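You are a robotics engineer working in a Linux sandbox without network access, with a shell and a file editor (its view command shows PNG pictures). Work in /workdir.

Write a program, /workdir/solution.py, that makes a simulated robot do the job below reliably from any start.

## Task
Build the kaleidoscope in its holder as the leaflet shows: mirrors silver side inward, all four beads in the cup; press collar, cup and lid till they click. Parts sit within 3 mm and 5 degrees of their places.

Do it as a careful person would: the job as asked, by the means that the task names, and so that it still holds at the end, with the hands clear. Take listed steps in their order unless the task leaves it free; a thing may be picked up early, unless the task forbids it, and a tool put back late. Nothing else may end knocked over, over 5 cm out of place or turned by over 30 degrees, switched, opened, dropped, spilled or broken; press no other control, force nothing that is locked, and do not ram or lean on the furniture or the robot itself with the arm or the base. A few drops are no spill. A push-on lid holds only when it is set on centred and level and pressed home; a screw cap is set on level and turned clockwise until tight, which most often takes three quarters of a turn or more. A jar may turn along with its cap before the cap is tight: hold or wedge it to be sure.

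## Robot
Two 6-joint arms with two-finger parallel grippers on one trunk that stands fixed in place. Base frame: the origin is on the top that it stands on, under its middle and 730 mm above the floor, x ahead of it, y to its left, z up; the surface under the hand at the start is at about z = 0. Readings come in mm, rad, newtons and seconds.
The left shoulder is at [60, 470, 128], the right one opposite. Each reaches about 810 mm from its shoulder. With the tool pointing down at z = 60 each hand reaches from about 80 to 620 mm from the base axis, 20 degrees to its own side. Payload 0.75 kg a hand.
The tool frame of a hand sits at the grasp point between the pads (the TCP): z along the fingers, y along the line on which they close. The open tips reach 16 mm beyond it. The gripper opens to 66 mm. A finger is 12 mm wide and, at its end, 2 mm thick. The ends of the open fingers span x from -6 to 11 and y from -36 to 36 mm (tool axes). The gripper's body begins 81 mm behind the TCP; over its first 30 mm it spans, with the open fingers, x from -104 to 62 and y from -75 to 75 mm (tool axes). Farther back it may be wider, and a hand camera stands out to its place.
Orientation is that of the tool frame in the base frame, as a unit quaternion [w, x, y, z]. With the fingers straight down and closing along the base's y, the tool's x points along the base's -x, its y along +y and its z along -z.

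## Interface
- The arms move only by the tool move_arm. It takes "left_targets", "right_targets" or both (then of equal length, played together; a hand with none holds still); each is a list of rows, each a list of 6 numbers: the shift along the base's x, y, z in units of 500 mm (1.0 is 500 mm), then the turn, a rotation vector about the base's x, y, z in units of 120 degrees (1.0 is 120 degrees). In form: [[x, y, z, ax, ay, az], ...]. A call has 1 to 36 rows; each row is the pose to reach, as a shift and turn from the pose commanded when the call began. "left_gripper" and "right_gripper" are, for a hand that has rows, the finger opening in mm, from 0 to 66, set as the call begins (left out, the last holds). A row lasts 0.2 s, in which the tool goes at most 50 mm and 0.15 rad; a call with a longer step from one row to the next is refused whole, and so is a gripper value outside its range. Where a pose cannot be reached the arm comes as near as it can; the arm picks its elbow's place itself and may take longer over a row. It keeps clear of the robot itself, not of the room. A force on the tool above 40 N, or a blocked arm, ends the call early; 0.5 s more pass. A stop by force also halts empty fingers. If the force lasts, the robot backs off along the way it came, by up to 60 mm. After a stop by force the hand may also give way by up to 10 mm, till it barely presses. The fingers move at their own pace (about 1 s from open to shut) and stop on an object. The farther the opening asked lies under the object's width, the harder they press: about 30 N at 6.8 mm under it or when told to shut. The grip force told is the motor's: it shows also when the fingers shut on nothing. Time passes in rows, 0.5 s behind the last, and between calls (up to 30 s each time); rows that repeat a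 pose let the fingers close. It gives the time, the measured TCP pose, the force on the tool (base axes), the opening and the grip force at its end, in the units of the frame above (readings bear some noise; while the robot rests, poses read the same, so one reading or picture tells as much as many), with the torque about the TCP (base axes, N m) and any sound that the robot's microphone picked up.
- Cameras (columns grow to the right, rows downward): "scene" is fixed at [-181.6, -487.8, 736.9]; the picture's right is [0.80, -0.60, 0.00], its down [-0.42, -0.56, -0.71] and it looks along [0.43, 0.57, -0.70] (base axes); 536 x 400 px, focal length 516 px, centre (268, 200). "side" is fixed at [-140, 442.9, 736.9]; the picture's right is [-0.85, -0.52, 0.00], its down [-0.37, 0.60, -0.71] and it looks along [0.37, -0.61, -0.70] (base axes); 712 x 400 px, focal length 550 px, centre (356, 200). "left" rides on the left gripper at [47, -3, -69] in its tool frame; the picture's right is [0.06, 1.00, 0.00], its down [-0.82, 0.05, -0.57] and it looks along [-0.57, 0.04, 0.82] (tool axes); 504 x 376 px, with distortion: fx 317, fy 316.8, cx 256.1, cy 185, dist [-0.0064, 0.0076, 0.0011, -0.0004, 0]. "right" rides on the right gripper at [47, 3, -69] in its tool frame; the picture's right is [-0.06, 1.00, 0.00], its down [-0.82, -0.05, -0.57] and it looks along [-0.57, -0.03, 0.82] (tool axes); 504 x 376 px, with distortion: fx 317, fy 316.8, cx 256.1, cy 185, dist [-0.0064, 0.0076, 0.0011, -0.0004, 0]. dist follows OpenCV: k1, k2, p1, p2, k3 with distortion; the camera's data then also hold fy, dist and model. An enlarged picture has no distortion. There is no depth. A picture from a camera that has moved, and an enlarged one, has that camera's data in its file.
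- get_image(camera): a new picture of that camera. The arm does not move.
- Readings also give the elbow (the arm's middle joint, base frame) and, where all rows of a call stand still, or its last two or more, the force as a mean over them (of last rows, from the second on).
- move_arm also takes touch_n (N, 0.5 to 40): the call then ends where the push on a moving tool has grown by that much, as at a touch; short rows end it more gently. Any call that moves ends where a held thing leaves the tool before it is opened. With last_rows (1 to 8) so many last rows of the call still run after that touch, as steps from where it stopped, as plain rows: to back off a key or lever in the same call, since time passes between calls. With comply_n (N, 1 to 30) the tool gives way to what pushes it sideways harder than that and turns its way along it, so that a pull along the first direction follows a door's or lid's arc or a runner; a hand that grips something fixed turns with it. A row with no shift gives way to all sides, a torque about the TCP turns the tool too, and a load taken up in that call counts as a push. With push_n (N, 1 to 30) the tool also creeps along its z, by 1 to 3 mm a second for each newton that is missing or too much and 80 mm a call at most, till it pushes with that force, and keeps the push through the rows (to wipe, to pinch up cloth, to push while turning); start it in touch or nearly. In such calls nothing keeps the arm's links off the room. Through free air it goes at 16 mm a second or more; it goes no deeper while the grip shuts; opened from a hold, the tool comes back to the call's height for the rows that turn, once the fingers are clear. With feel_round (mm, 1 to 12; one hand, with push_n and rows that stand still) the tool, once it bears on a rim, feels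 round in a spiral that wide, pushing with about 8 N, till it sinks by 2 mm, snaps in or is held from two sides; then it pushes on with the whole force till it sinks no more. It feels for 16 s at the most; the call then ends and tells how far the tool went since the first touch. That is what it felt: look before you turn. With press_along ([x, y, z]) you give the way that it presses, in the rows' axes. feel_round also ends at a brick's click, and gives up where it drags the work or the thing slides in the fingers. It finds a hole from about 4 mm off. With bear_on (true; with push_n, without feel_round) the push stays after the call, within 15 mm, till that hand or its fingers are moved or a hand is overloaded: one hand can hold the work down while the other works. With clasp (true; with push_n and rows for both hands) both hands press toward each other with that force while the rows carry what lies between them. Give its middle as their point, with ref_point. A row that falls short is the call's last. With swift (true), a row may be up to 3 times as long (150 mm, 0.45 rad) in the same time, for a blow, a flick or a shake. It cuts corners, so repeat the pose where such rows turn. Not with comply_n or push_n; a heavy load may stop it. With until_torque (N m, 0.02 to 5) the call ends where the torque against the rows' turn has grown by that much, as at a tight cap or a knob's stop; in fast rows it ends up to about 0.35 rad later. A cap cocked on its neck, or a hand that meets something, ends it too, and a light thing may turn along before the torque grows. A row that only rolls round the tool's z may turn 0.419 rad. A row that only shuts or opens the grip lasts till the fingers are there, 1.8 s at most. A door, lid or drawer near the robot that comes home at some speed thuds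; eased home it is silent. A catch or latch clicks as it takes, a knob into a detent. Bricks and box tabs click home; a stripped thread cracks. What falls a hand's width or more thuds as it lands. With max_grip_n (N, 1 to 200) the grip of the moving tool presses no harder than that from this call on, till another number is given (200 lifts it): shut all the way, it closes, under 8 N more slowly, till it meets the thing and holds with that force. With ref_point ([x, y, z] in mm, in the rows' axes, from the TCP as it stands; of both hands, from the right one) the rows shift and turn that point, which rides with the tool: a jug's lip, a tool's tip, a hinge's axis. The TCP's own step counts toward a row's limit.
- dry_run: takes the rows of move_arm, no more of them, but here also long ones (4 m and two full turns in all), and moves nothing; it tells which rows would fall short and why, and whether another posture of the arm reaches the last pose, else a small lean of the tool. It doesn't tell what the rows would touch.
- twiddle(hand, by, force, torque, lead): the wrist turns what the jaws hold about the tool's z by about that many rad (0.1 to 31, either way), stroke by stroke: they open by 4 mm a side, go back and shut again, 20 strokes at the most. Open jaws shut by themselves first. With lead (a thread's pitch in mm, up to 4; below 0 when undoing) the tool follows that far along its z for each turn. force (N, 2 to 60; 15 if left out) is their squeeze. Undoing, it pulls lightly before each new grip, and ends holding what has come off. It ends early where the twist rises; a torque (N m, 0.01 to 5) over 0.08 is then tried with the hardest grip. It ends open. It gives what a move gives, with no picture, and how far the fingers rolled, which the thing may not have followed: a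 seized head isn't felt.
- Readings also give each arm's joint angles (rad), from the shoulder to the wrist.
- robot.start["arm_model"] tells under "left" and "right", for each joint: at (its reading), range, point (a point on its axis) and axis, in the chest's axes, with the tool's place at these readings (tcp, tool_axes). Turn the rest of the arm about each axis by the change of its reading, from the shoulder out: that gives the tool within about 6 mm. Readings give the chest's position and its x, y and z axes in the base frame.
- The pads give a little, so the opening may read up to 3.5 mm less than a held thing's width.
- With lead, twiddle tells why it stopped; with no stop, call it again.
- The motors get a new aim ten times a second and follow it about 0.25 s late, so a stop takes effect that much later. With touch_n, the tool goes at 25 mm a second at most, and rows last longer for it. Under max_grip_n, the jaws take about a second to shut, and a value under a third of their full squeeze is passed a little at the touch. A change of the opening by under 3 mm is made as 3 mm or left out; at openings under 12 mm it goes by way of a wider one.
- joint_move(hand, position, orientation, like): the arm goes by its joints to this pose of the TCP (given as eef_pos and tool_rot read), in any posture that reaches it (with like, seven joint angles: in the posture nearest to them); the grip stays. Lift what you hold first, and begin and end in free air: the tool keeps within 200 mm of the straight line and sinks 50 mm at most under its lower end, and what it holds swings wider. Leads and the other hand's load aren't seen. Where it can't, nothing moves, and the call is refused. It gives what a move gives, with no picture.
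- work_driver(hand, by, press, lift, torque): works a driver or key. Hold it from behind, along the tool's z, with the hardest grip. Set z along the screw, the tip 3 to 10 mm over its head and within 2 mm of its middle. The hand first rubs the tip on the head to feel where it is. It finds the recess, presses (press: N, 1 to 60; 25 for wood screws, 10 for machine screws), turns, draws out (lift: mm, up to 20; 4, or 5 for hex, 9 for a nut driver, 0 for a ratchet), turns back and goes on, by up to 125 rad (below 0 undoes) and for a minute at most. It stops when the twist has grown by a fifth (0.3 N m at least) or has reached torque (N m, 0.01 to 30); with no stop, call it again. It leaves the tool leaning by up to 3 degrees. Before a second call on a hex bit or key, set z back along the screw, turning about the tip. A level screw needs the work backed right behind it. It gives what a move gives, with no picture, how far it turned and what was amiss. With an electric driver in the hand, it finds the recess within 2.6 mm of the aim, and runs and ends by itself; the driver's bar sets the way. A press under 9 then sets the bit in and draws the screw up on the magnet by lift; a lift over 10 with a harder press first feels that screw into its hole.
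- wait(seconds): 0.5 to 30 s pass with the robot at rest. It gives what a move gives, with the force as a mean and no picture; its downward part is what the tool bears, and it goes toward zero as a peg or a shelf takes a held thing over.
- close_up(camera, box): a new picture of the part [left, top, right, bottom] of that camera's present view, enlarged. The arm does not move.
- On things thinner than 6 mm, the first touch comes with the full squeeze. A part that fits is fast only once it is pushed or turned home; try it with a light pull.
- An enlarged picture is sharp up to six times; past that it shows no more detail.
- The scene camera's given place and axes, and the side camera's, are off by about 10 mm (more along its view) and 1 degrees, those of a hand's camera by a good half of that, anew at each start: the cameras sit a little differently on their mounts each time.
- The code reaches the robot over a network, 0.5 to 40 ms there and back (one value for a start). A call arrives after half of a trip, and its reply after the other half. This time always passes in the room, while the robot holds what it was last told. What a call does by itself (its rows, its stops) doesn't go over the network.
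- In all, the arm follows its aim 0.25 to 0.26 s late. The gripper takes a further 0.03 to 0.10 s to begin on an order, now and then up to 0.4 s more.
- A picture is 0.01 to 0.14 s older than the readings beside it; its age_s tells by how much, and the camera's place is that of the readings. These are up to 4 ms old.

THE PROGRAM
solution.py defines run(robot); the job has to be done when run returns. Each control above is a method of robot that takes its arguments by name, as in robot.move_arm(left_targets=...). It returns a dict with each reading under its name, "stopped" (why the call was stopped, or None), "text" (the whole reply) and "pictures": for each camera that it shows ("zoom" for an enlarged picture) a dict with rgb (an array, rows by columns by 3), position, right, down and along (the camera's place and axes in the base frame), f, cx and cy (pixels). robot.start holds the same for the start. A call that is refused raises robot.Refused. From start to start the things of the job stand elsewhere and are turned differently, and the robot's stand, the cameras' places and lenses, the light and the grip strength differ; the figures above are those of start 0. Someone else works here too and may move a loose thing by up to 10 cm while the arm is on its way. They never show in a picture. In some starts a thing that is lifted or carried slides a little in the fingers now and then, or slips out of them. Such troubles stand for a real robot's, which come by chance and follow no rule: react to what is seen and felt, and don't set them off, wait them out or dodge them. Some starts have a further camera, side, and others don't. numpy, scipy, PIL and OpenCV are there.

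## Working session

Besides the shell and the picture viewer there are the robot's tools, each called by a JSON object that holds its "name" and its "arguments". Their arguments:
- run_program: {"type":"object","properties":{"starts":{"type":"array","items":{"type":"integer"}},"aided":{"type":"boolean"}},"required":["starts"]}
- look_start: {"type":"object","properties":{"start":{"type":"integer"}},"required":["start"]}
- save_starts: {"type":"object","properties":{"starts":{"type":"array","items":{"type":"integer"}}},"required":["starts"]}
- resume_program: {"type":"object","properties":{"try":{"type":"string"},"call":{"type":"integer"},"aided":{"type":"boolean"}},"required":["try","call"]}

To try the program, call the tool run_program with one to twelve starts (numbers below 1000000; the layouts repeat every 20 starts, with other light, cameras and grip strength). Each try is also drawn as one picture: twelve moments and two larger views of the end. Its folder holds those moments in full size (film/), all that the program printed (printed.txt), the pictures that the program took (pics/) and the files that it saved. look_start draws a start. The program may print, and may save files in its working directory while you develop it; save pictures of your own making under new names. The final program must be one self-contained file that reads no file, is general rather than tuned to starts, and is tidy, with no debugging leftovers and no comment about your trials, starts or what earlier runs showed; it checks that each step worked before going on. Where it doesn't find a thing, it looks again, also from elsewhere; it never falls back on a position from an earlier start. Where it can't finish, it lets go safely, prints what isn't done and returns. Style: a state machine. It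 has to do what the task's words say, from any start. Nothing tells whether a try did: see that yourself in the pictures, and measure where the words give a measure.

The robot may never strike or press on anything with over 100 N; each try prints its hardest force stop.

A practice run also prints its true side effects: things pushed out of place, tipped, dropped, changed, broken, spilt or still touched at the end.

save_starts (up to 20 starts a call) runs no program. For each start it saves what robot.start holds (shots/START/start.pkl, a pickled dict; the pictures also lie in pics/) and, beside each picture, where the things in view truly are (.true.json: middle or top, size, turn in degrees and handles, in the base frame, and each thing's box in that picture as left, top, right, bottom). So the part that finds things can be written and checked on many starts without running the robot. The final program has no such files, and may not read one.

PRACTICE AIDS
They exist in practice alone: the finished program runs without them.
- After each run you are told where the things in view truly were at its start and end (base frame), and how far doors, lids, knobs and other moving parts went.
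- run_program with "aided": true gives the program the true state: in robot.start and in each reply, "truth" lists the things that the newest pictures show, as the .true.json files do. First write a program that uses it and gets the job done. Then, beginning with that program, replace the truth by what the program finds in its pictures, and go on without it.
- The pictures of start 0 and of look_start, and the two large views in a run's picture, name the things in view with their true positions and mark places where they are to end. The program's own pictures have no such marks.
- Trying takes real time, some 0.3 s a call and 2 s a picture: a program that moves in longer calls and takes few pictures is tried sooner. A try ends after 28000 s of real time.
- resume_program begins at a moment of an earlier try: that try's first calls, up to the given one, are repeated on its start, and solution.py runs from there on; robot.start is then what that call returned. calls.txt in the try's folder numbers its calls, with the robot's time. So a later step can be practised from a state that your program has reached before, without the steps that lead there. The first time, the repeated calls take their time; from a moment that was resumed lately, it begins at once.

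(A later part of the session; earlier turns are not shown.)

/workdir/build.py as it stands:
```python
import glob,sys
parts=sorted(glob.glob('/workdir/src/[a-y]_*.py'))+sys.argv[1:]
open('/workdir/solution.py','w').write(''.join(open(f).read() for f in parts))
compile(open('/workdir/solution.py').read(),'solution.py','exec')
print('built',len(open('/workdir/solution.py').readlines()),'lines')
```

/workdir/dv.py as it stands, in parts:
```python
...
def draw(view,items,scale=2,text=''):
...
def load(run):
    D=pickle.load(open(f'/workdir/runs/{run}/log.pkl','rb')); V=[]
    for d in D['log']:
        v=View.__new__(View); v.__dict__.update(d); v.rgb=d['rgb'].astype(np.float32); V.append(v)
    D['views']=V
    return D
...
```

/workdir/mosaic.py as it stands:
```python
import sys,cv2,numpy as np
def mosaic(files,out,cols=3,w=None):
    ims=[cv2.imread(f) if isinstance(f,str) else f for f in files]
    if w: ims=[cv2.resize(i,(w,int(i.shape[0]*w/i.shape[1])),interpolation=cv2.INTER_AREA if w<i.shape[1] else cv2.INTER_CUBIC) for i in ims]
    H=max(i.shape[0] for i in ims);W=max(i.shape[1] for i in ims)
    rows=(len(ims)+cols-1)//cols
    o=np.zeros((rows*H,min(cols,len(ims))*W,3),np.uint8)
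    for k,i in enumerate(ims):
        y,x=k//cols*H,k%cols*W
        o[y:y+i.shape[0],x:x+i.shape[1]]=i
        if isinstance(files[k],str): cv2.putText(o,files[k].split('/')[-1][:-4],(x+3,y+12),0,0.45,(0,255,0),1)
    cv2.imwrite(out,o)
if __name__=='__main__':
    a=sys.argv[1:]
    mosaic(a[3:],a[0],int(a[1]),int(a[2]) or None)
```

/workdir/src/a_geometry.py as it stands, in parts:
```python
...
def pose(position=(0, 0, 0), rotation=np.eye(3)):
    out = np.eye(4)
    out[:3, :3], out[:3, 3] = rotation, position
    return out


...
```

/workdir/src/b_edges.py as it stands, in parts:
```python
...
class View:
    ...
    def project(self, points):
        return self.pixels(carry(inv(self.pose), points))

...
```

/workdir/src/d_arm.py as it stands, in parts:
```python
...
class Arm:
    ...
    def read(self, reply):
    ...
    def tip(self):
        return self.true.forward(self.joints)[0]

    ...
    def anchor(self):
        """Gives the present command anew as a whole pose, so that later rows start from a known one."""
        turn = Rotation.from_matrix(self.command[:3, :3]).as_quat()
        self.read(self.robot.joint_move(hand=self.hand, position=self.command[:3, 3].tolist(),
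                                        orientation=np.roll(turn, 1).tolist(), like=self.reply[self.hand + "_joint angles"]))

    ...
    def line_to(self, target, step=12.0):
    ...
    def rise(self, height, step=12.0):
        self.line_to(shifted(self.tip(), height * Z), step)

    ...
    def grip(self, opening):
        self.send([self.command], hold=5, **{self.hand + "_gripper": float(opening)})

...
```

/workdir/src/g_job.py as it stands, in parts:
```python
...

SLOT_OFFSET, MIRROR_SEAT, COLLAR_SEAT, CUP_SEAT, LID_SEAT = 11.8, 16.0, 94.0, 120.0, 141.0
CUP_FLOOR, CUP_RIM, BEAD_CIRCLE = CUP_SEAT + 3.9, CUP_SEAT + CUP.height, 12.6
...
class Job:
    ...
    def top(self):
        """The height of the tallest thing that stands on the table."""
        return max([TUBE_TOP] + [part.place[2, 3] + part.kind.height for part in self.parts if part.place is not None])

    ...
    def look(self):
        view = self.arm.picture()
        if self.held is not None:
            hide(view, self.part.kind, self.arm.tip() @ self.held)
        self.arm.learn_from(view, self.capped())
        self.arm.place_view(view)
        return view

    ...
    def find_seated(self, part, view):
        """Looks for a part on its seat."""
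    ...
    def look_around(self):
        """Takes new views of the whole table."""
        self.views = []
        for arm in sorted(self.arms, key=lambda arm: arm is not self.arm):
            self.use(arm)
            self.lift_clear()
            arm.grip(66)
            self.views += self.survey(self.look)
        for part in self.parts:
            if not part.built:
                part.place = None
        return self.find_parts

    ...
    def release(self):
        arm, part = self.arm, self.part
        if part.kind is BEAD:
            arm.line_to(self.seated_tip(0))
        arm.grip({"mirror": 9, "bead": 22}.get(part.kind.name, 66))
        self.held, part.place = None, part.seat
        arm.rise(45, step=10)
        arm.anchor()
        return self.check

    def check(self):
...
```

View /workdir/pics/m.png

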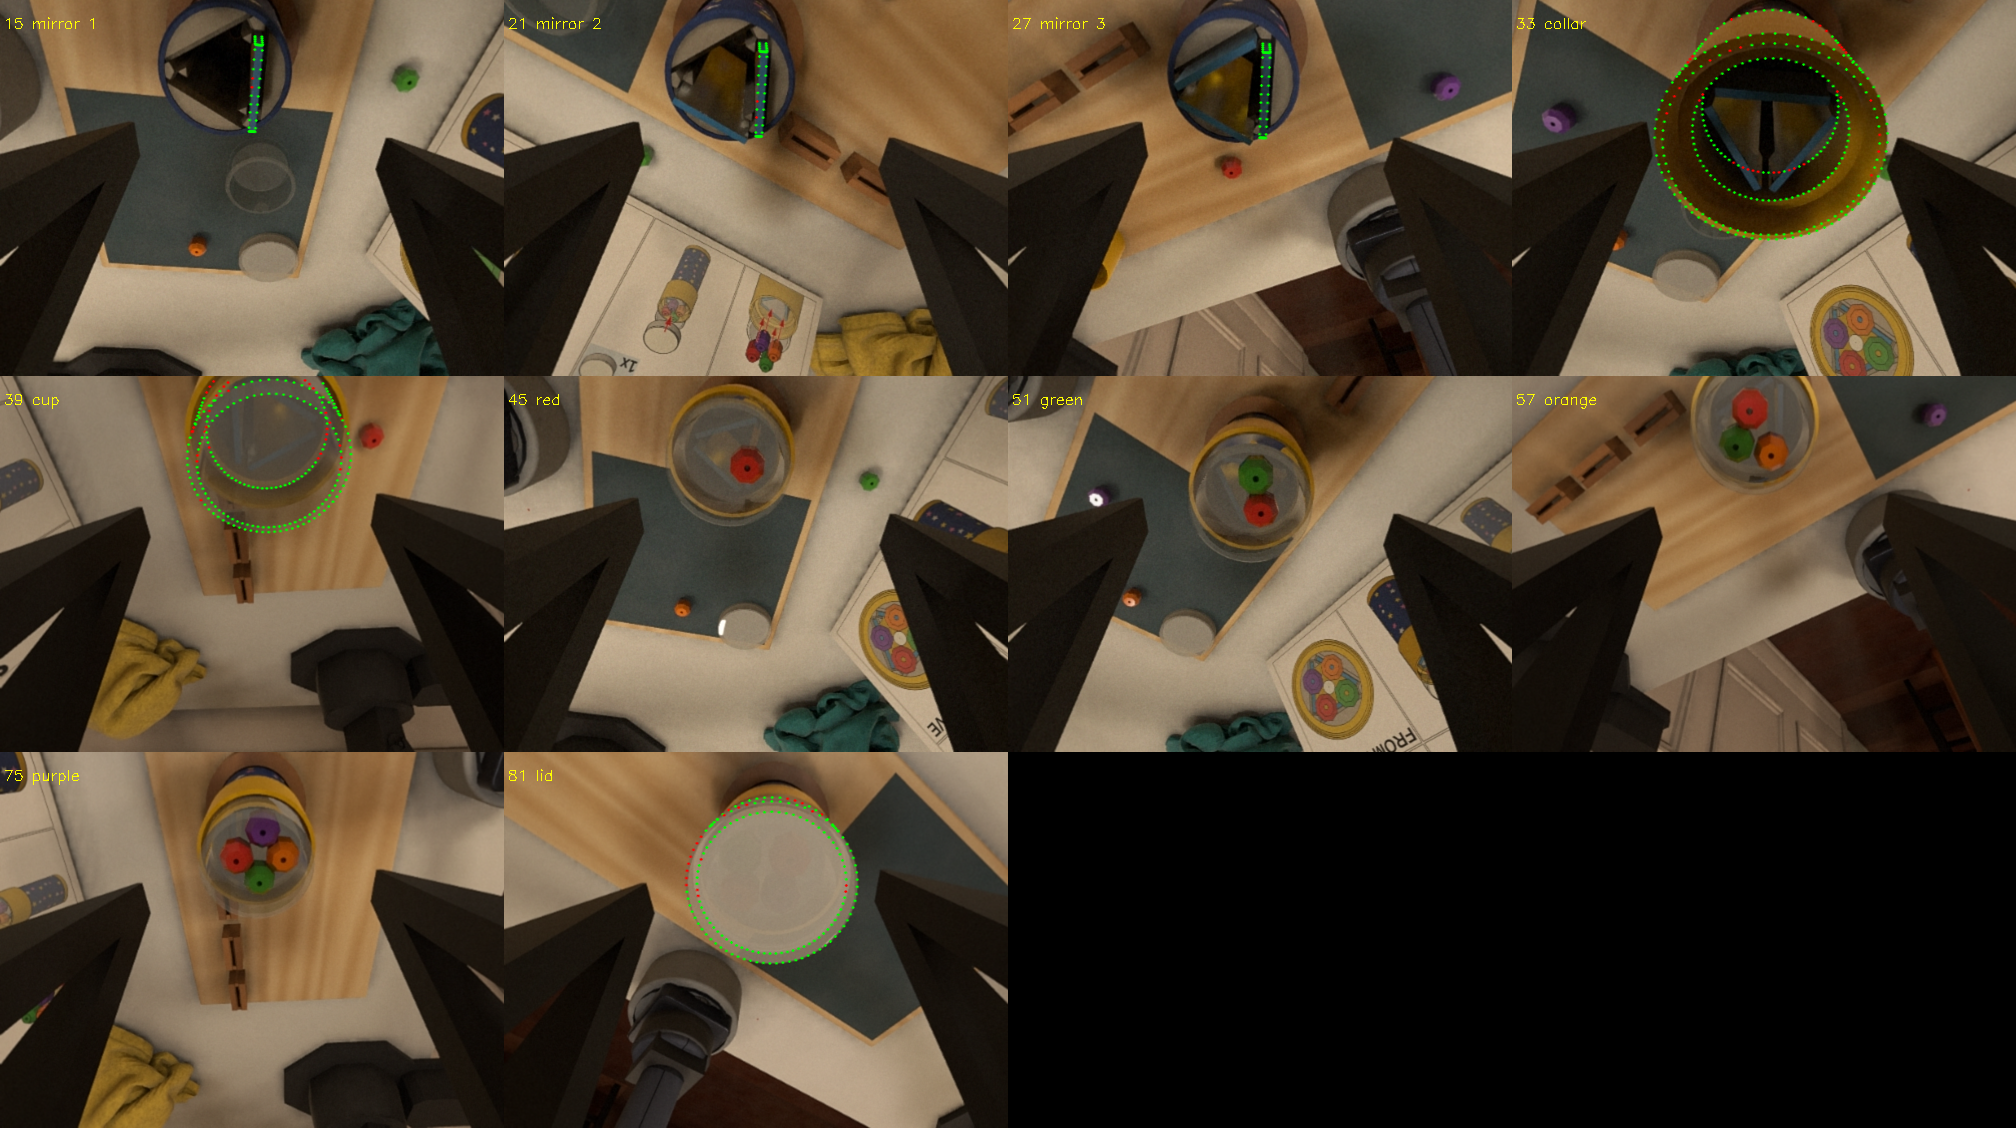

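```bash
cd /workdir && python3 - <<'E'
p='src/g_job.py'; s=open(p).read()
s=s.replace('''        arm.rise(45, step=10)
        arm.anchor()
        return self.check
''','''        arm.rise(self.top() + 12 - arm.tip()[2, 3], step=8)
        arm.anchor()
        return self.check
''')
s=s.replace('''        arm.grip(66)
        view = self.look()
        part.place = self.find_seated(part, view)
''','''        turn = arm.tip()[:3, :3]
        arm.line_to(pose(self.top() * Z + turn @ (12, 0, -38), turn))
        arm.grip(66)
        view = self.look()
        part.place = self.find_seated(part, view)
''')
s=s.replace('11.8, 16.0, 94.0, 120.0, 141.0','11.8, 16.0, 94.0, 120.0, 142.0')
open(p,'w').write(s)
E
python3 build.py dev/trace.py
```

```text
built 1552 lines
```

{"name": "run_program", "arguments": {"starts": [200,202,203,204,205,206,207,208], "aided": true}}

```text
start 200: the program ran to its end; ended at 570 s after 359 calls; force stops 0; side effects: none; picture: runs/012_start200/film.png
truly, at the start (base frame, mm): mirror strip middle [213.0, 185.0, 63.0], turned -90.0 degrees; mirror strip middle [213.0, 125.0, 63.0], turned -90.0 degrees; mirror strip middle [213.0, 65.0, 63.0], turned -90.0 degrees; faceted bead middle [128.0, -31.0, 20.0], turned -48.0 degrees; faceted bead middle [258.0, -59.0, 20.0], turned -7.0 degrees; faceted bead middle [88.0, -155.0, 20.0], turned 77.0 degrees; faceted bead middle [163.0, -249.0, 8.0], turned 132.0 degrees; tube collar middle [280.0, 82.0, 26.0], turned -156.0 degrees; bead cup middle [204.0, -131.0, 27.0], turned -166.0 degrees; frosted lid middle [240.0, -237.0, 16.0], turned -55.0 degrees; kaleidoscope leaflet middle [475.0, -20.0, 133.0], turned -94.0 degrees; kaleidoscope tube middle [183.0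, -10.0, 58.0], turned -90.0 degrees; teal painting smock middle [399.0, -367.0, 24.0], its own corners (two of the hem, then the upper outer ends) [[412.0, -271.0, 5.0], [487.0, -453.0, 3.0], [424.0, -410.0, 8.0], [344.0, -373.0, 3.0]], the middle of its top edge [465.0, -343.0, 1.0], 20% lying open; kit board middle [163.0, -10.0, 19.0], turned -90.0 degrees; yellow painted t-shirt middle [396.0, 359.0, 32.0], its own corners (two of the hem, then the upper outer ends) [[317.0, 355.0, 1.0], [389.0, 363.0, 1.0], [445.0, 261.0, 1.0], [341.0, 436.0, 1.0]], the middle of its top edge [480.0, 337.0, 5.0], 20% lying open
truly, at the end (base frame, mm): mirror strip middle [178.0, -20.0, 67.0], turned 150.0 degrees; mirror strip middle [178.0, -1.0, 67.0], turned 30.0 degrees; mirror strip middle [195.0, -11.0, 67.0], turned -90.0 degrees; faceted bead middle [128.0, -31.0, 20.0], turned -48.0 degrees; faceted bead middle [258.0, -59.0, 20.0], turned -7.0 degrees; faceted bead middle [88.0, -155.0, 20.0], turned 77.0 degrees; faceted bead middle [163.0, -249.0, 8.0], turned 132.0 degrees; tube collar middle [305.0, 34.0, 29.0], turned -166.0 degrees; bead cup middle [204.0, -131.0, 27.0], turned -166.0 degrees; frosted lid middle [240.0, -237.0, 16.0], turned -55.0 degrees; kaleidoscope tube middle [183.0, -10.0, 58.0], turned -90.0 degrees; kit board middle [163.0, -10.0, 19.0], turned -90.0 degrees; yellow painted t-shirt middle [396.0, 359.0, 32.0], its own corners (two of the hem, then the upper outer ends) [[317.0, 355.0, 1.0], [389.0, 363.0, 1.0], [445.0, 261.0, 1.0], [341.0, 436.0, 1.0]], the middle of its top edge [480.0, 337.0, 5.0], 20% lying open; kaleidoscope leaflet middle [475.0, -20.0, 133.0], turned -94.0 degrees
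Not done: the collar could not be built in
built 3 1119000000 864s carry_over:collar:stopped in row 5 (left hand): the held t recover:collar look_around:collar look_around:collar look_around:collar look_around:collar look_around:collar look_around:collar look_around:collar

start 202: the program ran to its end; ended at 650 s after 497 calls; force stops 0; side effects: kal tube tipped; picture: runs/012_start202/film.png
truly, at the start (base frame, mm): mirror strip middle [213.0, 235.0, 63.0], turned -90.0 degrees; mirror strip middle [213.0, 175.0, 63.0], turned -90.0 degrees; mirror strip middle [213.0, 115.0, 63.0], turned -90.0 degrees; faceted bead middle [136.0, -55.0, 20.0], turned -2.0 degrees; faceted bead middle [211.0, -53.0, 20.0], turned -63.0 degrees; faceted bead middle [260.0, -159.0, 20.0], turned 56.0 degrees; faceted bead middle [249.0, 12.0, 20.0], turned 96.0 degrees; tube collar middle [151.0, 279.0, 28.0], turned -137.0 degrees; bead cup middle [78.0, 181.0, 27.0], turned 43.0 degrees; frosted lid middle [208.0, -143.0, 18.0], turned 90.0 degrees; yellow painted t-shirt middle [396.0, 409.0, 32.0], its own corners (two of the hem, then the upper outer ends) [[317.0, 405.0, 1.0], [389.0, 413.0, 1.0], [445.0, 311.0, 1.0], [341.0, 486.0, 1.0]], the middle of its top edge [480.0, 387.0, 5.0], 20% lying open; teal painting smock middle [399.0, -317.0, 24.0], its own corners (two of the hem, then the upper outer ends) [[412.0, -221.0, 5.0], [487.0, -403.0, 3.0], [423.0, -360.0, 8.0], [344.0, -323.0, 3.0]], the middle of its top edge [465.0, -293.0, 1.0], 20% lying open; kaleidoscope leaflet middle [434.0, 50.0, 133.0], turned -101.0 degrees
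truly, at the end (base frame, mm): mirror strip middle [165.0, -11.0, 47.0], turned 170.0 degrees; mirror strip middle [159.0, -13.0, 65.0], turned -26.0 degrees; mirror strip middle [178.0, -17.0, 60.0], turned 25.0 degrees; faceted bead middle [165.0, -87.0, 41.0], turned -62.0 degrees; faceted bead middle [150.0, -84.0, 47.0], turned 45.0 degrees; faceted bead middle [158.0, -81.0, 29.0], turned 170.0 degrees; faceted bead middle [143.0, -79.0, 32.0], turned -174.0 degrees; tube collar middle [158.0, -55.0, 49.0], turned 167.0 degrees; bead cup middle [153.0, -77.0, 44.0], turned -6.0 degrees; frosted lid middle [150.0, -88.0, 41.0], turned 163.0 degrees; kaleidoscope tube middle [170.0, -3.0, 60.0], turned 25.0 degrees; kit board middle [163.0, 40.0, 19.0], turned -90.0 degrees; yellow painted t-shirt middle [396.0, 409.0, 32.0], its own corners (two of the hem, then the upper outer ends) [[317.0, 405.0, 1.0], [389.0, 413.0, 1.0], [445.0, 311.0, 1.0], [341.0, 486.0, 1.0]], the middle of its top edge [480.0, 387.0, 5.0], 20% lying open; kaleidoscope leaflet middle [434.0, 50.0, 133.0], turned -101.0 degrees
Not done: the lid is not on its seat
built 9 1131111113 1100s look_around:lid

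start 203: the program ran to its end; ended at 320 s after 264 calls; force stops 0; side effects: kal mirror0 is still touched; picture: runs/012_start203/film.png
truly, at the start (base frame, mm): mirror strip middle [213.0, 235.0, 63.0], turned -90.0 degrees; mirror strip middle [213.0, 175.0, 63.0], turned -90.0 degrees; mirror strip middle [213.0, 115.0, 63.0], turned -90.0 degrees; faceted bead middle [133.0, 110.0, 20.0], turned 32.0 degrees; faceted bead middle [251.0, 118.0, 20.0], turned -22.0 degrees; faceted bead middle [180.0, 105.0, 20.0], turned -38.0 degrees; faceted bead middle [133.0, -89.0, 20.0], turned 101.0 degrees; tube collar middle [99.0, 269.0, 30.0], turned 79.0 degrees; bead cup middle [252.0, -58.0, 27.0], turned 114.0 degrees; frosted lid middle [188.0, -181.0, 18.0], turned 172.0 degrees; kaleidoscope tube middle [183.0, 40.0, 58.0], turned -90.0 degrees; kaleidoscope leaflet middle [490.0, 4.0, 133.0], turned -89.0 degrees; kit board middle [163.0, 40.0, 19.0], turned -90.0 degrees; yellow painted t-shirt middle [396.0, 409.0, 32.0], its own corners (two of the hem, then the upper outer ends) [[317.0, 405.0, 1.0], [389.0, 413.0, 1.0], [445.0, 311.0, 1.0], [341.0, 486.0, 1.0]], the middle of its top edge [480.0, 387.0, 5.0], 20% lying open; teal painting smock middle [399.0, -317.0, 24.0], its own corners (two of the hem, then the upper outer ends) [[412.0, -221.0, 5.0], [487.0, -403.0, 3.0], [423.0, -360.0, 8.0], [344.0, -323.0, 3.0]], the middle of its top edge [465.0, -293.0, 1.0], 20% lying open
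truly, at the end (base frame, mm): mirror strip middle [184.0, 27.0, 173.0], turned 148.0 degrees; mirror strip middle [177.0, 50.0, 67.0], turned 30.0 degrees; mirror strip middle [194.0, 41.0, 67.0], turned -90.0 degrees; faceted bead middle [133.0, 110.0, 20.0], turned 32.0 degrees; faceted bead middle [251.0, 118.0, 20.0], turned -22.0 degrees; faceted bead middle [180.0, 105.0, 20.0], turned -38.0 degrees; faceted bead middle [133.0, -89.0, 20.0], turned 101.0 degrees; tube collar middle [99.0, 269.0, 30.0], turned 79.0 degrees; bead cup middle [252.0, -58.0, 27.0], turned 114.0 degrees; frosted lid middle [188.0, -181.0, 18.0], turned 172.0 degrees; kaleidoscope tube middle [183.0, 40.0, 58.0], turned -90.0 degrees; kit board middle [163.0, 40.0, 19.0], turned -90.0 degrees; teal painting smock middle [399.0, -317.0, 24.0], its own corners (two of the hem, then the upper outer ends) [[412.0, -221.0, 5.0], [487.0, -403.0, 3.0], [423.0, -360.0, 8.0], [344.0, -323.0, 3.0]], the middle of its top edge [465.0, -293.0, 1.0], 20% lying open; kaleidoscope leaflet middle [490.0, 4.0, 133.0], turned -89.0 degrees
Not done: the mirror 3 could not be built in
built 2 2190000000 505s

start 204: the program ran to its end; ended at 390 s after 298 calls; force stops 0; side effects: none; picture: runs/012_start204/film.png
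truly, at the start (base frame, mm): mirror strip middle [213.0, 235.0, 63.0], turned -90.0 degrees; mirror strip middle [213.0, 175.0, 63.0], turned -90.0 degrees; mirror strip middle [213.0, 115.0, 63.0], turned -90.0 degrees; faceted bead middle [86.0, 2.0, 20.0], turned -92.0 degrees; faceted bead middle [168.0, 238.0, 20.0], turned 79.0 degrees; faceted bead middle [195.0, -74.0, 20.0], turned -153.0 degrees; faceted bead middle [205.0, -112.0, 20.0], turned 163.0 degrees; tube collar middle [280.0, 216.0, 26.0], turned -83.0 degrees; bead cup middle [53.0, 183.0, 24.0], turned 110.0 degrees; frosted lid middle [198.0, -172.0, 18.0], turned 27.0 degrees; yellow painted t-shirt middle [396.0, 409.0, 32.0], its own corners (two of the hem, then the upper outer ends) [[317.0, 405.0, 1.0], [389.0, 413.0, 1.0], [445.0, 311.0, 1.0], [341.0, 486.0, 1.0]], the middle of its top edge [480.0, 387.0, 5.0], 20% lying open; teal painting smock middle [399.0, -317.0, 24.0], its own corners (two of the hem, then the upper outer ends) [[412.0, -221.0, 5.0], [487.0, -403.0, 3.0], [423.0, -360.0, 8.0], [344.0, -323.0, 3.0]], the middle of its top edge [465.0, -293.0, 1.0], 20% lying open
truly, at the end (base frame, mm): mirror strip middle [177.0, 30.0, 67.0], turned 146.0 degrees; mirror strip middle [178.0, 50.0, 67.0], turned 26.0 degrees; mirror strip middle [195.0, 39.0, 67.0], turned -94.0 degrees; faceted bead middle [193.0, 40.0, 132.0], turned -63.0 degrees; faceted bead middle [168.0, 238.0, 20.0], turned 79.0 degrees; faceted bead middle [195.0, -74.0, 20.0], turned -153.0 degrees; faceted bead middle [205.0, -112.0, 20.0], turned 163.0 degrees; tube collar middle [183.0, 40.0, 112.0], turned 32.0 degrees; bead cup middle [183.0, 40.0, 135.0], turned 20.0 degrees; frosted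 lid middle [198.0, -172.0, 18.0], turned 27.0 degrees; kaleidoscope tube middle [183.0, 40.0, 58.0], turned -94.0 degrees; kit board middle [163.0, 40.0, 19.0], turned -90.0 degrees; yellow painted t-shirt middle [396.0, 409.0, 32.0], its own corners (two of the hem, then the upper outer ends) [[317.0, 405.0, 1.0], [389.0, 413.0, 1.0], [445.0, 311.0, 1.0], [341.0, 486.0, 1.0]], the middle of its top edge [480.0, 387.0, 5.0], 20% lying open; kaleidoscope leaflet middle [459.0, 24.0, 133.0], turned -95.0 degrees; teal painting smock middle [399.0, -317.0, 24.0], its own corners (two of the hem, then the upper outer ends) [[412.0, -221.0, 5.0], [487.0, -403.0, 3.0], [423.0, -360.0, 8.0], [344.0, -323.0, 3.0]], the middle of its top edge [465.0, -293.0, 1.0], 20% lying open
Not done: the red is not on its seat
built 5 1121110000 614s

start 205: the program ran to its end; ended at 630 s after 470 calls; force stops 0; side effects: none; picture: runs/012_start205/film.png
truly, at the start (base frame, mm): mirror strip middle [213.0, 235.0, 63.0], turned -90.0 degrees; mirror strip middle [213.0, 175.0, 63.0], turned -90.0 degrees; mirror strip middle [213.0, 115.0, 63.0], turned -90.0 degrees; faceted bead middle [138.0, 123.0, 20.0], turned -123.0 degrees; faceted bead middle [78.0, -135.0, 20.0], turned -176.0 degrees; faceted bead middle [202.0, -90.0, 20.0], turned 67.0 degrees; faceted bead middle [151.0, -138.0, 20.0], turned -55.0 degrees; tube collar middle [157.0, 284.0, 26.0], turned -147.0 degrees; bead cup middle [272.0, 5.0, 24.0], turned 70.0 degrees; frosted lid middle [242.0, -148.0, 18.0], turned 75.0 degrees; kaleidoscope tube middle [183.0, 40.0, 58.0], turned -90.0 degrees; kaleidoscope leaflet middle [454.0, 52.0, 133.0], turned -98.0 degrees; kit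 board middle [163.0, 40.0, 19.0], turned -90.0 degrees; yellow painted t-shirt middle [396.0, 409.0, 32.0], its own corners (two of the hem, then the upper outer ends) [[317.0, 405.0, 1.0], [389.0, 413.0, 1.0], [445.0, 311.0, 1.0], [341.0, 486.0, 1.0]], the middle of its top edge [480.0, 387.0, 5.0], 20% lying open; teal painting smock middle [399.0, -317.0, 24.0], its own corners (two of the hem, then the upper outer ends) [[412.0, -221.0, 5.0], [487.0, -403.0, 3.0], [423.0, -360.0, 8.0], [344.0, -323.0, 3.0]], the middle of its top edge [465.0, -293.0, 1.0], 20% lying open
truly, at the end (base frame, mm): mirror strip middle [177.0, 30.0, 67.0], turned 146.0 degrees; mirror strip middle [178.0, 50.0, 67.0], turned 26.0 degrees; mirror strip middle [195.0, 39.0, 67.0], turned -94.0 degrees; faceted bead middle [197.0, 39.0, 132.0], turned -22.0 degrees; faceted bead middle [183.0, 53.0, 132.0], turned -59.0 degrees; faceted bead middle [183.0, 29.0, 132.0], turned 157.0 degrees; faceted bead middle [174.0, 41.0, 132.0], turned 19.0 degrees; tube collar middle [183.0, 40.0, 112.0], turned 174.0 degrees; bead cup middle [183.0, 40.0, 135.0], turned 35.0 degrees; frosted lid middle [183.0, 40.0, 147.0], turned 168.0 degrees; yellow painted t-shirt middle [396.0, 409.0, 32.0], its own corners (two of the hem, then the upper outer ends) [[317.0, 405.0, 1.0], [389.0, 413.0, 1.0], [445.0, 311.0, 1.0], [341.0, 486.0, 1.0]], the middle of its top edge [480.0, 387.0, 5.0], 20% lying open; teal painting smock middle [399.0, -317.0, 24.0], its own corners (two of the hem, then the upper outer ends) [[412.0, -221.0, 5.0], [487.0, -403.0, 3.0], [423.0, -360.0, 8.0], [344.0, -323.0, 3.0]], the middle of its top edge [465.0, -293.0, 1.0], 20% lying open; kaleidoscope tube middle [183.0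, 40.0, 58.0], turned -94.0 degrees; kaleidoscope leaflet middle [454.0, 52.0, 133.0], turned -98.0 degrees; kit board middle [163.0, 40.0, 19.0], turned -90.0 degrees
built 10 1211111111 1065s

start 206: the program ran to its end; ended at 463 s after 356 calls; force stops 0; side effects: kal bead green is still touched; picture: runs/012_start206/film.png
truly, at the start (base frame, mm): mirror strip middle [213.0, 235.0, 63.0], turned -90.0 degrees; mirror strip middle [213.0, 175.0, 63.0], turned -90.0 degrees; mirror strip middle [213.0, 115.0, 63.0], turned -90.0 degrees; faceted bead middle [150.0, 90.0, 20.0], turned -168.0 degrees; faceted bead middle [76.0, -181.0, 20.0], turned 13.0 degrees; faceted bead middle [64.0, 140.0, 20.0], turned 77.0 degrees; faceted bead middle [182.0, -67.0, 20.0], turned 5.0 degrees; tube collar middle [114.0, 200.0, 30.0], turned 10.0 degrees; bead cup middle [275.0, 91.0, 23.0], turned -145.0 degrees; frosted lid middle [208.0, -143.0, 18.0], turned 90.0 degrees; kaleidoscope leaflet middle [498.0, 34.0, 133.0], turned -91.0 degrees; kaleidoscope tube middle [183.0, 40.0, 58.0], turned -90.0 degrees; kit board middle [163.0, 40.0, 19.0], turned -90.0 degrees; teal painting smock middle [399.0, -317.0, 24.0], its own corners (two of the hem, then the upper outer ends) [[412.0, -221.0, 5.0], [487.0, -403.0, 3.0], [424.0, -360.0, 8.0], [344.0, -323.0, 3.0]], the middle of its top edge [465.0, -293.0, 1.0], 20% lying open; yellow painted t-shirt middle [396.0, 409.0, 32.0], its own corners (two of the hem, then the upper outer ends) [[317.0, 405.0, 1.0], [389.0, 413.0, 1.0], [445.0, 311.0, 1.0], [341.0, 486.0, 1.0]], the middle of its top edge [480.0, 387.0, 5.0], 20% lying open
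truly, at the end (base frame, mm): mirror strip middle [177.0, 30.0, 67.0], turned 151.0 degrees; mirror strip middle [177.0, 50.0, 67.0], turned 31.0 degrees; mirror strip middle [194.0, 41.0, 67.0], turned -89.0 degrees; faceted bead middle [179.0, 53.0, 132.0], turned 28.0 degrees; faceted bead middle [79.0, -177.0, 340.0], turned 14.0 degrees; faceted bead middle [64.0, 140.0, 20.0], turned 77.0 degrees; faceted bead middle [182.0, -67.0, 20.0], turned 5.0 degrees; tube collar middle [183.0, 40.0, 112.0], turned -47.0 degrees; bead cup middle [183.0, 40.0, 135.0], turned -27.0 degrees; frosted lid middle [208.0, -143.0, 18.0], turned 90.0 degrees; yellow painted t-shirt middle [396.0, 409.0, 32.0], its own corners (two of the hem, then the upper outer ends) [[317.0, 405.0, 1.0], [389.0, 413.0, 1.0], [445.0, 311.0, 1.0], [341.0, 486.0, 1.0]], the middle of its top edge [480.0, 387.0, 5.0], 20% lying open; kaleidoscope tube middle [183.0, 40.0, 58.0], turned -89.0 degrees; kit board middle [163.0, 40.0, 19.0], turned -90.0 degrees
Not done: the green could not be built in
built 6 2111119000 734s recover:green recover:green recover:green recover:green recover:green recover:green recover:green recover:green

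start 207: the program ran to its end; ended at 346 s after 313 calls; force stops 1, the hardest at 40 N; side effects: kal mirror1 is still touched; picture: runs/012_start207/film.png
truly, at the start (base frame, mm): mirror strip middle [213.0, 235.0, 63.0], turned -90.0 degrees; mirror strip middle [213.0, 175.0, 63.0], turned -90.0 degrees; mirror strip middle [213.0, 115.0, 63.0], turned -90.0 degrees; faceted bead middle [158.0, -46.0, 20.0], turned 168.0 degrees; faceted bead middle [214.0, -110.0, 20.0], turned 62.0 degrees; faceted bead middle [243.0, 11.0, 20.0], turned -5.0 degrees; faceted bead middle [250.0, -118.0, 20.0], turned 149.0 degrees; tube collar middle [151.0, 139.0, 30.0], turned -104.0 degrees; bead cup middle [228.0, -55.0, 27.0], turned 110.0 degrees; frosted lid middle [242.0, -189.0, 15.0], turned -142.0 degrees; kaleidoscope leaflet middle [466.0, 22.0, 133.0], turned -84.0 degrees; kaleidoscope tube middle [183.0, 40.0, 58.0], turned -90.0 degrees; teal painting smock middle [399.0, -317.0, 24.0], its own corners (two of the hem, then the upper outer ends) [[412.0, -221.0, 5.0], [487.0, -403.0, 3.0], [423.0, -360.0, 8.0], [344.0, -323.0, 3.0]], the middle of its top edge [465.0, -293.0, 1.0], 20% lying open; kit board middle [163.0, 40.0, 19.0], turned -90.0 degrees; yellow painted t-shirt middle [396.0, 409.0, 32.0], its own corners (two of the hem, then the upper outer ends) [[317.0, 405.0, 1.0], [389.0, 413.0, 1.0], [445.0, 311.0, 1.0], [341.0, 486.0, 1.0]], the middle of its top edge [480.0, 387.0, 5.0], 20% lying open
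truly, at the end (base frame, mm): mirror strip middle [213.0, 235.0, 63.0], turned -90.0 degrees; mirror strip middle [171.0, 49.0, 145.0], turned 33.0 degrees; mirror strip middle [200.0, 43.0, 69.0], turned -90.0 degrees; faceted bead middle [158.0, -46.0, 20.0], turned 168.0 degrees; faceted bead middle [214.0, -110.0, 20.0], turned 62.0 degrees; faceted bead middle [243.0, 11.0, 20.0], turned -5.0 degrees; faceted bead middle [250.0, -118.0, 20.0], turned 149.0 degrees; tube collar middle [151.0, 139.0, 30.0], turned -103.0 degrees; bead cup middle [228.0, -55.0, 27.0], turned 110.0 degrees; frosted lid middle [243.0, -189.0, 15.0], turned -143.0 degrees; kaleidoscope tube middle [187.0, 43.0, 61.0], turned -90.0 degrees; kit board middle [163.0, 40.0, 19.0], turned -90.0 degrees; teal painting smock middle [399.0, -317.0, 24.0], its own corners (two of the hem, then the upper outer ends) [[412.0, -221.0, 5.0], [487.0, -403.0, 3.0], [423.0, -360.0, 8.0], [344.0, -323.0, 3.0]], the middle of its top edge [465.0, -293.0, 1.0], 20% lying open; kaleidoscope leaflet middle [466.0, 22.0, 133.0], turned -84.0 degrees
Not done: the mirror 2 could not be built in
built 1 2900000000 703s insert:mirror 2:stopped in row 9 (left hand): the force  recover:mirror 2

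start 208: the program ran to its end; ended at 620 s after 453 calls; force stops 0; side effects: none; picture: runs/012_start208/film.png
truly, at the start (base frame, mm): mirror strip middle [213.0, 235.0, 63.0], turned -90.0 degrees; mirror strip middle [213.0, 175.0, 63.0], turned -90.0 degrees; mirror strip middle [213.0, 115.0, 63.0], turned -90.0 degrees; faceted bead middle [96.0, 94.0, 20.0], turned 49.0 degrees; faceted bead middle [64.0, -155.0, 20.0], turned -165.0 degrees; faceted bead middle [177.0, 149.0, 20.0], turned -116.0 degrees; faceted bead middle [136.0, -116.0, 20.0], turned -103.0 degrees; tube collar middle [95.0, 250.0, 30.0], turned -45.0 degrees; bead cup middle [208.0, -55.0, 27.0], turned 90.0 degrees; frosted lid middle [243.0, -159.0, 18.0], turned -162.0 degrees; kaleidoscope leaflet middle [441.0, 25.0, 133.0], turned -88.0 degrees; kaleidoscope tube middle [183.0, 40.0, 58.0], turned -90.0 degrees; teal painting smock middle [399.0, -317.0, 24.0], its own corners (two of the hem, then the upper outer ends) [[412.0, -221.0, 5.0], [487.0, -403.0, 3.0], [423.0, -360.0, 8.0], [344.0, -323.0, 3.0]], the middle of its top edge [465.0, -293.0, 1.0], 20% lying open; kit board middle [163.0, 40.0, 19.0], turned -90.0 degrees; yellow painted t-shirt middle [396.0, 409.0, 32.0], its own corners (two of the hem, then the upper outer ends) [[317.0, 405.0, 1.0], [389.0, 413.0, 1.0], [445.0, 311.0, 1.0], [341.0, 486.0, 1.0]], the middle of its top edge [480.0, 387.0, 5.0], 20% lying open
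truly, at the end (base frame, mm): mirror strip middle [177.0, 31.0, 67.0], turned 150.0 degrees; mirror strip middle [177.0, 50.0, 67.0], turned 30.0 degrees; mirror strip middle [194.0, 40.0, 67.0], turned -90.0 degrees; faceted bead middle [196.0, 38.0, 132.0], turned 133.0 degrees; faceted bead middle [185.0, 49.0, 132.0], turned -65.0 degrees; faceted bead middle [181.0, 31.0, 132.0], turned 129.0 degrees; faceted bead middle [170.0, 43.0, 132.0], turned -33.0 degrees; tube collar middle [183.0, 40.0, 112.0], turned -105.0 degrees; bead cup middle [183.0, 40.0, 135.0], turned 30.0 degrees; frosted lid middle [183.0, 40.0, 147.0], turned -76.0 degrees; yellow painted t-shirt middle [396.0, 409.0, 32.0], its own corners (two of the hem, then the upper outer ends) [[317.0, 405.0, 1.0], [389.0, 413.0, 1.0], [445.0, 311.0, 1.0], [341.0, 486.0, 1.0]], the middle of its top edge [480.0, 387.0, 5.0], 20% lying open; teal painting smock middle [399.0, -317.0, 24.0], its own corners (two of the hem, then the upper outer ends) [[412.0, -221.0, 5.0], [487.0, -403.0, 3.0], [423.0, -360.0, 8.0], [344.0, -323.0, 3.0]], the middle of its top edge [465.0, -293.0, 1.0], 20% lying open; kaleidoscope tube middle [183.0, 40.0, 58.0], turned -90.0 degrees; kit board middle [163.0, 40.0, 19.0], turned -90.0 degrees; kaleidoscope leaflet middle [441.0, 25.0, 133.0], turned -88.0 degrees
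built 10 1111111111 998s
```

```bash
cd /workdir; awk '/^approach mirror 3/{f=1} f' runs/012_start203/log.txt | head -62 | cut -c1-170
```

```text
approach mirror 3 left t=167 n=98
. grip 16.0 -> 16.4 0.1
. learn v24 (281, 0.74) [-0.4 -0.5 -0.2] [-0. -0.1 0.1]
. again mirror 3 [ 29.47 194.83 12.24] z[0.22 0.47] yaw 0.1 | true [ 30. 195. 63.] yaw -90.0 tilt 0 est-true [-0.3 0.2 0.2]
. line [ 29.9 195.8 128.2] err [ 0.1 -0.2 -0.5] [ 0. -0.1 -0.2] F [-0. -2. 4.]
. learn v25 (206, 0.87) [ 0. -0. -0.] [-0. 0. 0.1]
. again mirror 3 [ 29.75 194.98 12.25] z[0.12 0.5 ] yaw 0.1 | true [ 30. 195. 63.] yaw -90.0 tilt 0 est-true [-0.1 0.4 0.2]
take mirror 3 left t=176 n=102
. line [ 30. 195.9 119.2] err [0.5 0.2 0.3] [ 0. -0.2 -0. ] F [ 1. -1. 4.]
. line [ 29.9 195.8 106.2] err [-0.5 -0.5 -0.9] [-0. 0.1 0.1] F [0. 1. 2.]
. grip 0 -> 1.3 32.7
. line [ 29.4 195.8 139.8] err [-0.6 0.7 -0.7] [-0.2 -0.1 0.4] F [-0. -1. -6.]
carry_over mirror 3 left t=182 n=106
. line [ 28.8 196.5 222.2] err [-0.2 0.8 0.4] [0.3 0.1 0.3] F [ 0. 1. -6.]
. learn v26 (114, 0.74) [0.4 0.1 0.6] [ 0. -0.1 -0.1]
. held [ 0.04 0.53 103.89] z[-4.91 -0.48] yaw 88.4 | true [ 29. 197. 180.] yaw -89.0 tilt 0 est-true [-0.1 -4.2 -9.8]
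aim mirror 3 left t=192 n=109
. learn v27 (226, 0.95) [ 0.3 0.7 -0.7] [0.1 0.3 0.2]
. held [ -0.1 0.36 106.23] z[-6.02 -0.41] yaw 88.3 | true [ -1. -13. 188.] yaw 148.0 tilt 5 est-true [ -5.6 5. -12. ]
. settle 2 [-0.3 2. 13.1] -> [-0.2 -0.6 12.8]
. line [ 3.5 -16.5 217.5] err [-0.3 -0.3 -0.2] [-0.2 -0.2 -0.1] F [ 1. -3. 3.]
. settle 2 [ 0. -0.6 -0.3] -> [-0.1 -0.2 -0.8]
. learn v28 (236, 0.83) [ 0.2 0. -0.1] [-0. 0. 0.]
. held [ -0.24 0.43 106.93] z[-6.16 -0.45] yaw 88.4 | true [ 0. -15. 174.] yaw 148.0 tilt 6 est-true [ -6.2 4.8 -12.7]
. line [ 3.9 -16.7 214.2] err [-1.3 1.1 -0.5] [ 0.5 0.1 -0. ] F [-3. 9. -4.]
. settle 2 [-1.4 1.9 -0.4] -> [ 0.2 -0. -1.8]
insert mirror 3 left t=201 n=117
. line [ 3.9 -16.7 203.2] err [ 0.5 -0.6 -1.5] [0.1 0.2 0.1] F [ 6. -15. 4.]
. line [ 3.9 -16.7 171.3] err [ 0.5 -0.8 24.8] [-3.2 -0.9 -0.2] F [ 2. -6. 21.]
. line [ 3.9 -16.7 220.2] err [-0.3 1. -0.7] [0.1 0.2 0.1] F [-5. 13. -8.]
aim mirror 3 left t=205 n=120
. learn v29 (230, 0.84) [ 0. -0.2 -0.1] [ 0.1 0. -0. ]
. held [ -0.09 0.47 107.06] z[-6.29 -0.44] yaw 88.3 | true [ 0. -14. 177.] yaw 149.0 tilt 6 est-true [ -6.4 4.7 -13. ]
. settle 1 [-0.6 1. 1.1] -> [0.2 0.7 1.2]
. line [ 4. -16.7 218.3] err [-0.1 -0.7 -1.7] [-0.1 0. -0.1] F [-2. 2. 1.]
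. settle 2 [-0.1 -0.9 -1.7] -> [-0.3 -0.3 -2.1]
. learn v30 (236, 0.83) [ 0. -0. -0.] [ 0. -0. -0.]
. held [ -0.24 0.42 107.17] z[-6.23 -0.43] yaw 88.4 | true [ 0. -15. 174.] yaw 148.0 tilt 6 est-true [ -6.2 4.5 -13.3]
. line [ 4. -16.8 214.4] err [ 1. -0.2 -2.9] [ 0.1 -0.2 0.3] F [ 6. -17. 5.]
. settle 7 [ 1.4 -0. -3. ] -> [-0.2 0.4 -1.5]
insert mirror 3 left t=218 n=132
. line [ 4. -16.8 203.4] err [-0.1 -1.4 0.8] [-0. -0.2 -0.2] F [ 5. -14. 5.]
. line [ 4. -16.8 171.5] err [ 0.1 -1.9 24.9] [-3.3 -1. -0.4] F [ 3. -7. 22.]
. line [ 4. -16.8 220.4] err [ 0.2 0.4 -0.6] [0.1 0.2 0.2] F [-5. 14. -7.]
aim mirror 3 left t=222 n=135
. learn v31 (233, 0.85) [-0. -0.1 -0.1] [ 0. 0. -0.]
. held [ -0.1 0.5 107.16] z[-6.32 -0.48] yaw 88.4 | true [ 0. -15. 177.] yaw 149.0 tilt 6 est-true [ -5.8 5.1 -12.8]
. line [ 4. -16.8 218.4] err [ 0.7 -0.8 -1.3] [0.1 0.1 0.1] F [ 1. -3. 4.]
. settle 9 [ 0.5 -0.6 -1.3] -> [-0.3 0.2 -5.3]
. learn v32 (237, 0.84) [-0. -0.1 -0.1] [ 0. 0. -0.]
. held [ -0.26 0.47 107.24] z[-6.25 -0.5 ] yaw 88.6 | true [ 0. -16. 170.] yaw 148.0 tilt 6 est-true [ -6.3 5.6 -12.5]
. line [ 4.1 -16.9 214.5] err [-0.8 -1.8 -1.3] [-0.1 0.2 -0.2] F [ 7. -17. 6.]
. settle 9 [-1.1 -2. -1.3] -> [ 0.2 -0.2 -1. ]
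insert mirror 3 left t=242 n=155
. line [ 4.1 -16.9 203.5] err [ 0.9 -0.1 -0.9] [ 0.1 -0.1 -0.1] F [ 6. -17. 6.]
. line [ 4.1 -16.9 171.6] err [ 0.3 -1. 24.7] [-3.3 -1. -0. ] F [ 4. -6. 20.]
. line [ 4.1 -16.9 220.5] err [-1.5 1.3 1.1] [0.1 0.3 0.1] F [-4. 13. -6.]
aim mirror 3 left t=247 n=158
. learn v33 (227, 0.85) [ 0. -0.1 -0.1] [0. 0. 0.]
. held [ 0.64 0.51 106.92] z[-6.69 -0.5 ] yaw 88.5 | true [ -1. -14. 179.] yaw 149.0 tilt 6 est-true [ -6.2 4.7 -12.8]
. settle 2 [-1.2 0.8 3.3] -> [-0.1 0.2 3. ]
. line [ 4. -16.8 218.2] err [-0.3 -0.2 0.8] [-0.2 0.2 0.2] F [ 2. -5. 4.]
```

```bash
cd /workdir && awk '/^carry_over mirror 1/{f=1} f' runs/012_start207/log.txt | head -75 | cut -c1-170
```

```text
carry_over mirror 1 left t=75 n=28
. line [ 30.6 74.5 218.2] err [ 2.2 -0.4 0.3] [-0.2 -0.1 0. ] F [-0. 0. -5.]
. learn v12 (177, 0.84) [-0.1 -0.2 0.5] [-0. -0. 0.]
. held [-0. 0.08 91.35] z[ 0.42 -0.07] yaw 90.0 | true [ 32. 74. 177.] yaw -89.0 tilt 0 est-true [0.7 0.6 1.6]
. line [ 11.8 -0.7 215.5] err [-1.3 0.2 0.3] [ 0.2 0.1 -0. ] F [-4. 10. -4.]
aim mirror 1 left t=79 n=31
. learn v13 (306, 0.98) [-0.3 -0.3 -1.9] [0.3 0.1 0.2]
. held [ 0.52 0.25 91.16] z[ 0.16 -0.17] yaw 89.8 | true [ 10. 0. 172.] yaw -90.0 tilt 0 est-true [0.3 0.5 1.8]
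. settle 5 [-1.6 1.2 10.9] -> [ 0.8 -0.7 10.3]
. line [ 11.8 -0.8 203.1] err [ 0.4 0.4 -1.8] [ 0.1 -0. 0.1] F [ 5. -14. 4.]
. settle 4 [ 0.4 0.6 -1.8] -> [-0.4 0.2 -1.5]
. learn v14 (298, 0.97) [-0.2 -0.1 0.1] [ 0. 0. -0.]
. held [ 0.38 0.51 90.92] z[ 0.29 -0.29] yaw 89.6 | true [ 11. 0. 160.] yaw -90.0 tilt 0 est-true [0.3 0. 1.7]
. line [ 11.8 -0.8 198.8] err [-0.7 -0. -1. ] [-0.1 -0.2 0.1] F [ 3. -14. 3.]
. settle 4 [-0.4 -0.2 -1. ] -> [ 0.3 -0.1 -0.2]
insert mirror 1 left t=94 n=46
. line [ 11.8 -0.8 187.8] err [ 0.6 -2. 7.1] [-1. -0.3 0.1] F [ 4. -10. 11.]
. line [ 11.8 -0.8 204.8] err [-0.2 -0.2 -0.4] [ 0.2 0.1 -0.2] F [-3. 12. -6.]
aim mirror 1 left t=96 n=48
. learn v15 (303, 0.97) [-0. -0. 0.] [0. 0. 0.]
. held [ 0.3 0.01 91.05] z[ 0.32 -0.12] yaw 90.6 | true [ 11. 0. 163.] yaw -90.0 tilt 0 est-true [ 0.2 -0.2 1.4]
. line [ 12. -0.8 202.9] err [ 0.3 -0.6 -3.3] [ 0.1 0.1 -0. ] F [ 3. -7. 1.]
. settle 6 [ 0.2 -0.5 -3.3] -> [-0.1 -0.2 -4.4]
. learn v16 (295, 0.97) [-0. 0. -0.] [ 0. 0. -0.]
. held [ 0.1 0.38 91.26] z[ 0.37 -0.24] yaw 89.6 | true [ 12. 0. 157.] yaw -89.0 tilt 0 est-true [-0.2 -0.4 1.3]
. line [ 11.8 -0.7 199.2] err [-0.9 0.4 -0.3] [ 0.2 0.3 -0.1] F [ 0. -2. -3.]
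. settle 12 [-1.4 0.7 -0.3] -> [-0.6 1.6 3.3]
insert mirror 1 left t=116 n=68
. line [ 11.8 -0.7 188.2] err [ 0.4 -0.2 3.9] [-0.2 -0.1 -0.1] F [ 3. -7. 4.]
. line [ 11.8 -0.7 156.3] err [-0.5 0.4 -1.3] [-0.1 -0.1 0.1] F [ 1. -1. 5.]
. line [ 11.8 -0.7 121.3] err [-0.6 0.5 -1.6] [-0.1 -0.1 0. ] F [ 0. -1. 3.]
. line [ 11.8 -0.7 111.3] err [ 0.1 0.1 -0.6] [0.1 0.2 0. ] F [ 1. -1. 4.]
. line [ 11.8 -0.7 107.3] err [0.5 0. 1.5] [0.2 0.1 0.1] F [ 1. -1. 7.]
release mirror 1 left t=122 n=73
. grip 9 -> 8.8 0.1
. line [ 12.7 -0.7 130. ] err [-0.2 0.3 -3.9] [0.8 0.2 0. ] F [-1. -2. -6.]
check mirror 1 left t=126 n=76
. line [ 0.3 11.3 156.2] err [ 0.3 0.7 -2.9] [ 0.6 0.1 -0.2] F [ 1. -2. -4.]
. grip 66 -> 66.0 0.0
. learn v17 (413, 0.87) [-0. 0.1 -0.4] [0. 0. 0.]
. seated mirror 1 [11.87 -0.2 16.09] z[ 0.01 -0.03] yaw -0.1 | true [12. 0. 67.] yaw -90.0 tilt 0 est-true [-0.1 -0.2 0.1] tube [ 0. 0. 58.] -90.0 0
choose mirror 1 left t=130 n=78
approach mirror 2 left t=130 n=78
. line [ 0.5 11.7 158.1] err [ 0.2 -0.7 0.2] [-0.2 -0.1 0. ] F [ 2. -2. -4.]
. grip 16.0 -> 16.3 0.0
. learn v18 (230, 0.77) [-0.2 0.5 -0.1] [ 0. -0.1 0.1]
. again mirror 2 [ 29.85 135.48 12.06] z[ 0.07 -0.04] yaw -0.2 | true [ 30. 135. 63.] yaw -90.0 tilt 0 est-true [-0.1 0.5 0.1]
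. line [ 30. 135.4 128.1] err [ 0.7 -0.9 0.4] [-0.1 -0.1 0.4] F [ 0. -1. 4.]
. learn v19 (215, 0.71) [-0.3 0. -0.4] [ 0. 0.1 -0. ]
. again mirror 2 [ 29.99 135.51 12.25] z[ 0.09 -0.04] yaw -0.2 | true [ 30. 135. 63.] yaw -90.0 tilt 0 est-true [0.1 0.5 0.3]
take mirror 2 left t=137 n=82
. line [ 30.2 135.4 119.3] err [ 0. -1.1 -0.9] [-0.3 -0.1 0.1] F [ 1. -2. 4.]
. settle 1 [ 0. -1.1 14.1] -> [-0.6 0.3 12.9]
. line [ 30.1 135.4 106.3] err [ 0.3 -0.6 -0.1] [ 0.1 0.1 -0.3] F [-0. -1. 4.]
. line [ 30.4 134.8 104.3] err [ 0.4 -0.2 0.8] [ 0.1 -0.1 -0.1] F [-1. -0. 3.]
. grip 0 -> 1.4 30.9
. line [ 30.8 134.9 139.3] err [1.2 1.5 0.6] [-0. -0. 0.3] F [ 1. -1. -5.]
carry_over mirror 2 left t=145 n=88
. line [ 32. 136.4 222.1] err [-1.1 2.4 0.5] [-0.1 -0. -0.1] F [ 1. -1. -4.]
. learn v20 (103, 0.84) [ 0.1 -0.1 0.4] [ 0.1 0. -0.1]
. held [ 0.6 0.24 91.69] z[ 0.15 -0.11] yaw 89.8 | true [ 31. 139. 180.] yaw -90.0 tilt 0 est-true [0.1 0.6 2.4]
. line [ -5.1 10.6 219.8] err [-0.5 -0.5 -0.2] [-0.1 -0.2 -0.2] F [ 0. -2. 4.]
aim mirror 2 left t=153 n=92
. learn v21 (347, 0.93) [ 0.5 -0.3 -0.4] [ 0.1 -0.1 0.1]
. held [ 2.45 0.18 81.62] z[ 1.3 -0.46] yaw 90.8 | true [ -6. 9. 177.] yaw 30.0 tilt 1 est-true [-2.1 -1.3 11.5]
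. settle 2 [-1.2 -1.7 25.6] -> [ 0.5 -0.5 24.9]
. line [ -2.5 12.8 193.4] err [-0.5 -0.9 -1. ] [-0. 0.1 -0.1] F [ 3. -13. 3.]
. settle 5 [-0.6 -0.9 -1. ] -> [ 0.2 -0. -1.5]
. learn v22 (329, 0.94) [-1.2 -0.9 -0.3] [ 0.2 -0.3 -0. ]
. held [ 1.87 0.3 91.64] z[-0.62 -0.18] yaw 89.6 | true [ -4. 12. 150.] yaw 31.0 tilt 1 est-true [-1.1 -1.2 1. ]
. line [ -5.1 10.6 199.6] err [ 0.8 -1.2 0.5] [-0.1 -0.1 0.1] F [-3. 11. -5.]
. settle 10 [ 0.9 -1.5 0.5] -> [0.4 0.2 0.7]
insert mirror 2 left t=172 n=111
. line [ -5.1 10.6 188.6] err [ 0.4 -0.4 6.2] [-0.6 -0.3 -0.3] F [ 2. -10. 8.]
. line [ -5.1 10.6 205.6] err [-0.8 -0.5 -1.4] [0. 0.2 0.2] F [-2. 10. -5.]
```

```bash
cd /workdir && cat > dev/t5.py <<'E'
from dv import *
ims=[]
for run,ks in (('012_start203',(26,27)),('012_start207',(14,16,21,22))):
    V=load(run)['views']
    for k in ks:
        v=V[k]; w=copy.copy(v); w.pose=v.mount; w.free=np.ones_like(w.free)
        w.rgb=255*(w.rgb*1.5/255).clip(0,1)**0.75
        im=draw(w,[],4); im2=draw(w,[(mirror_edges,v.found)],4)
        x=int(w.project(np.array([15.,0,-10]))[0])*4
        ims.append(np.c_[im[:1000,x-130:x+70].transpose(0,2,1),im2[:1000,x-60:x+60].transpose(0,2,1)].transpose(0,2,1).copy())
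mosaic(ims,'pics/m.png',6)
E
python3 - < dev/t5.py
```

```text
(no output)
```

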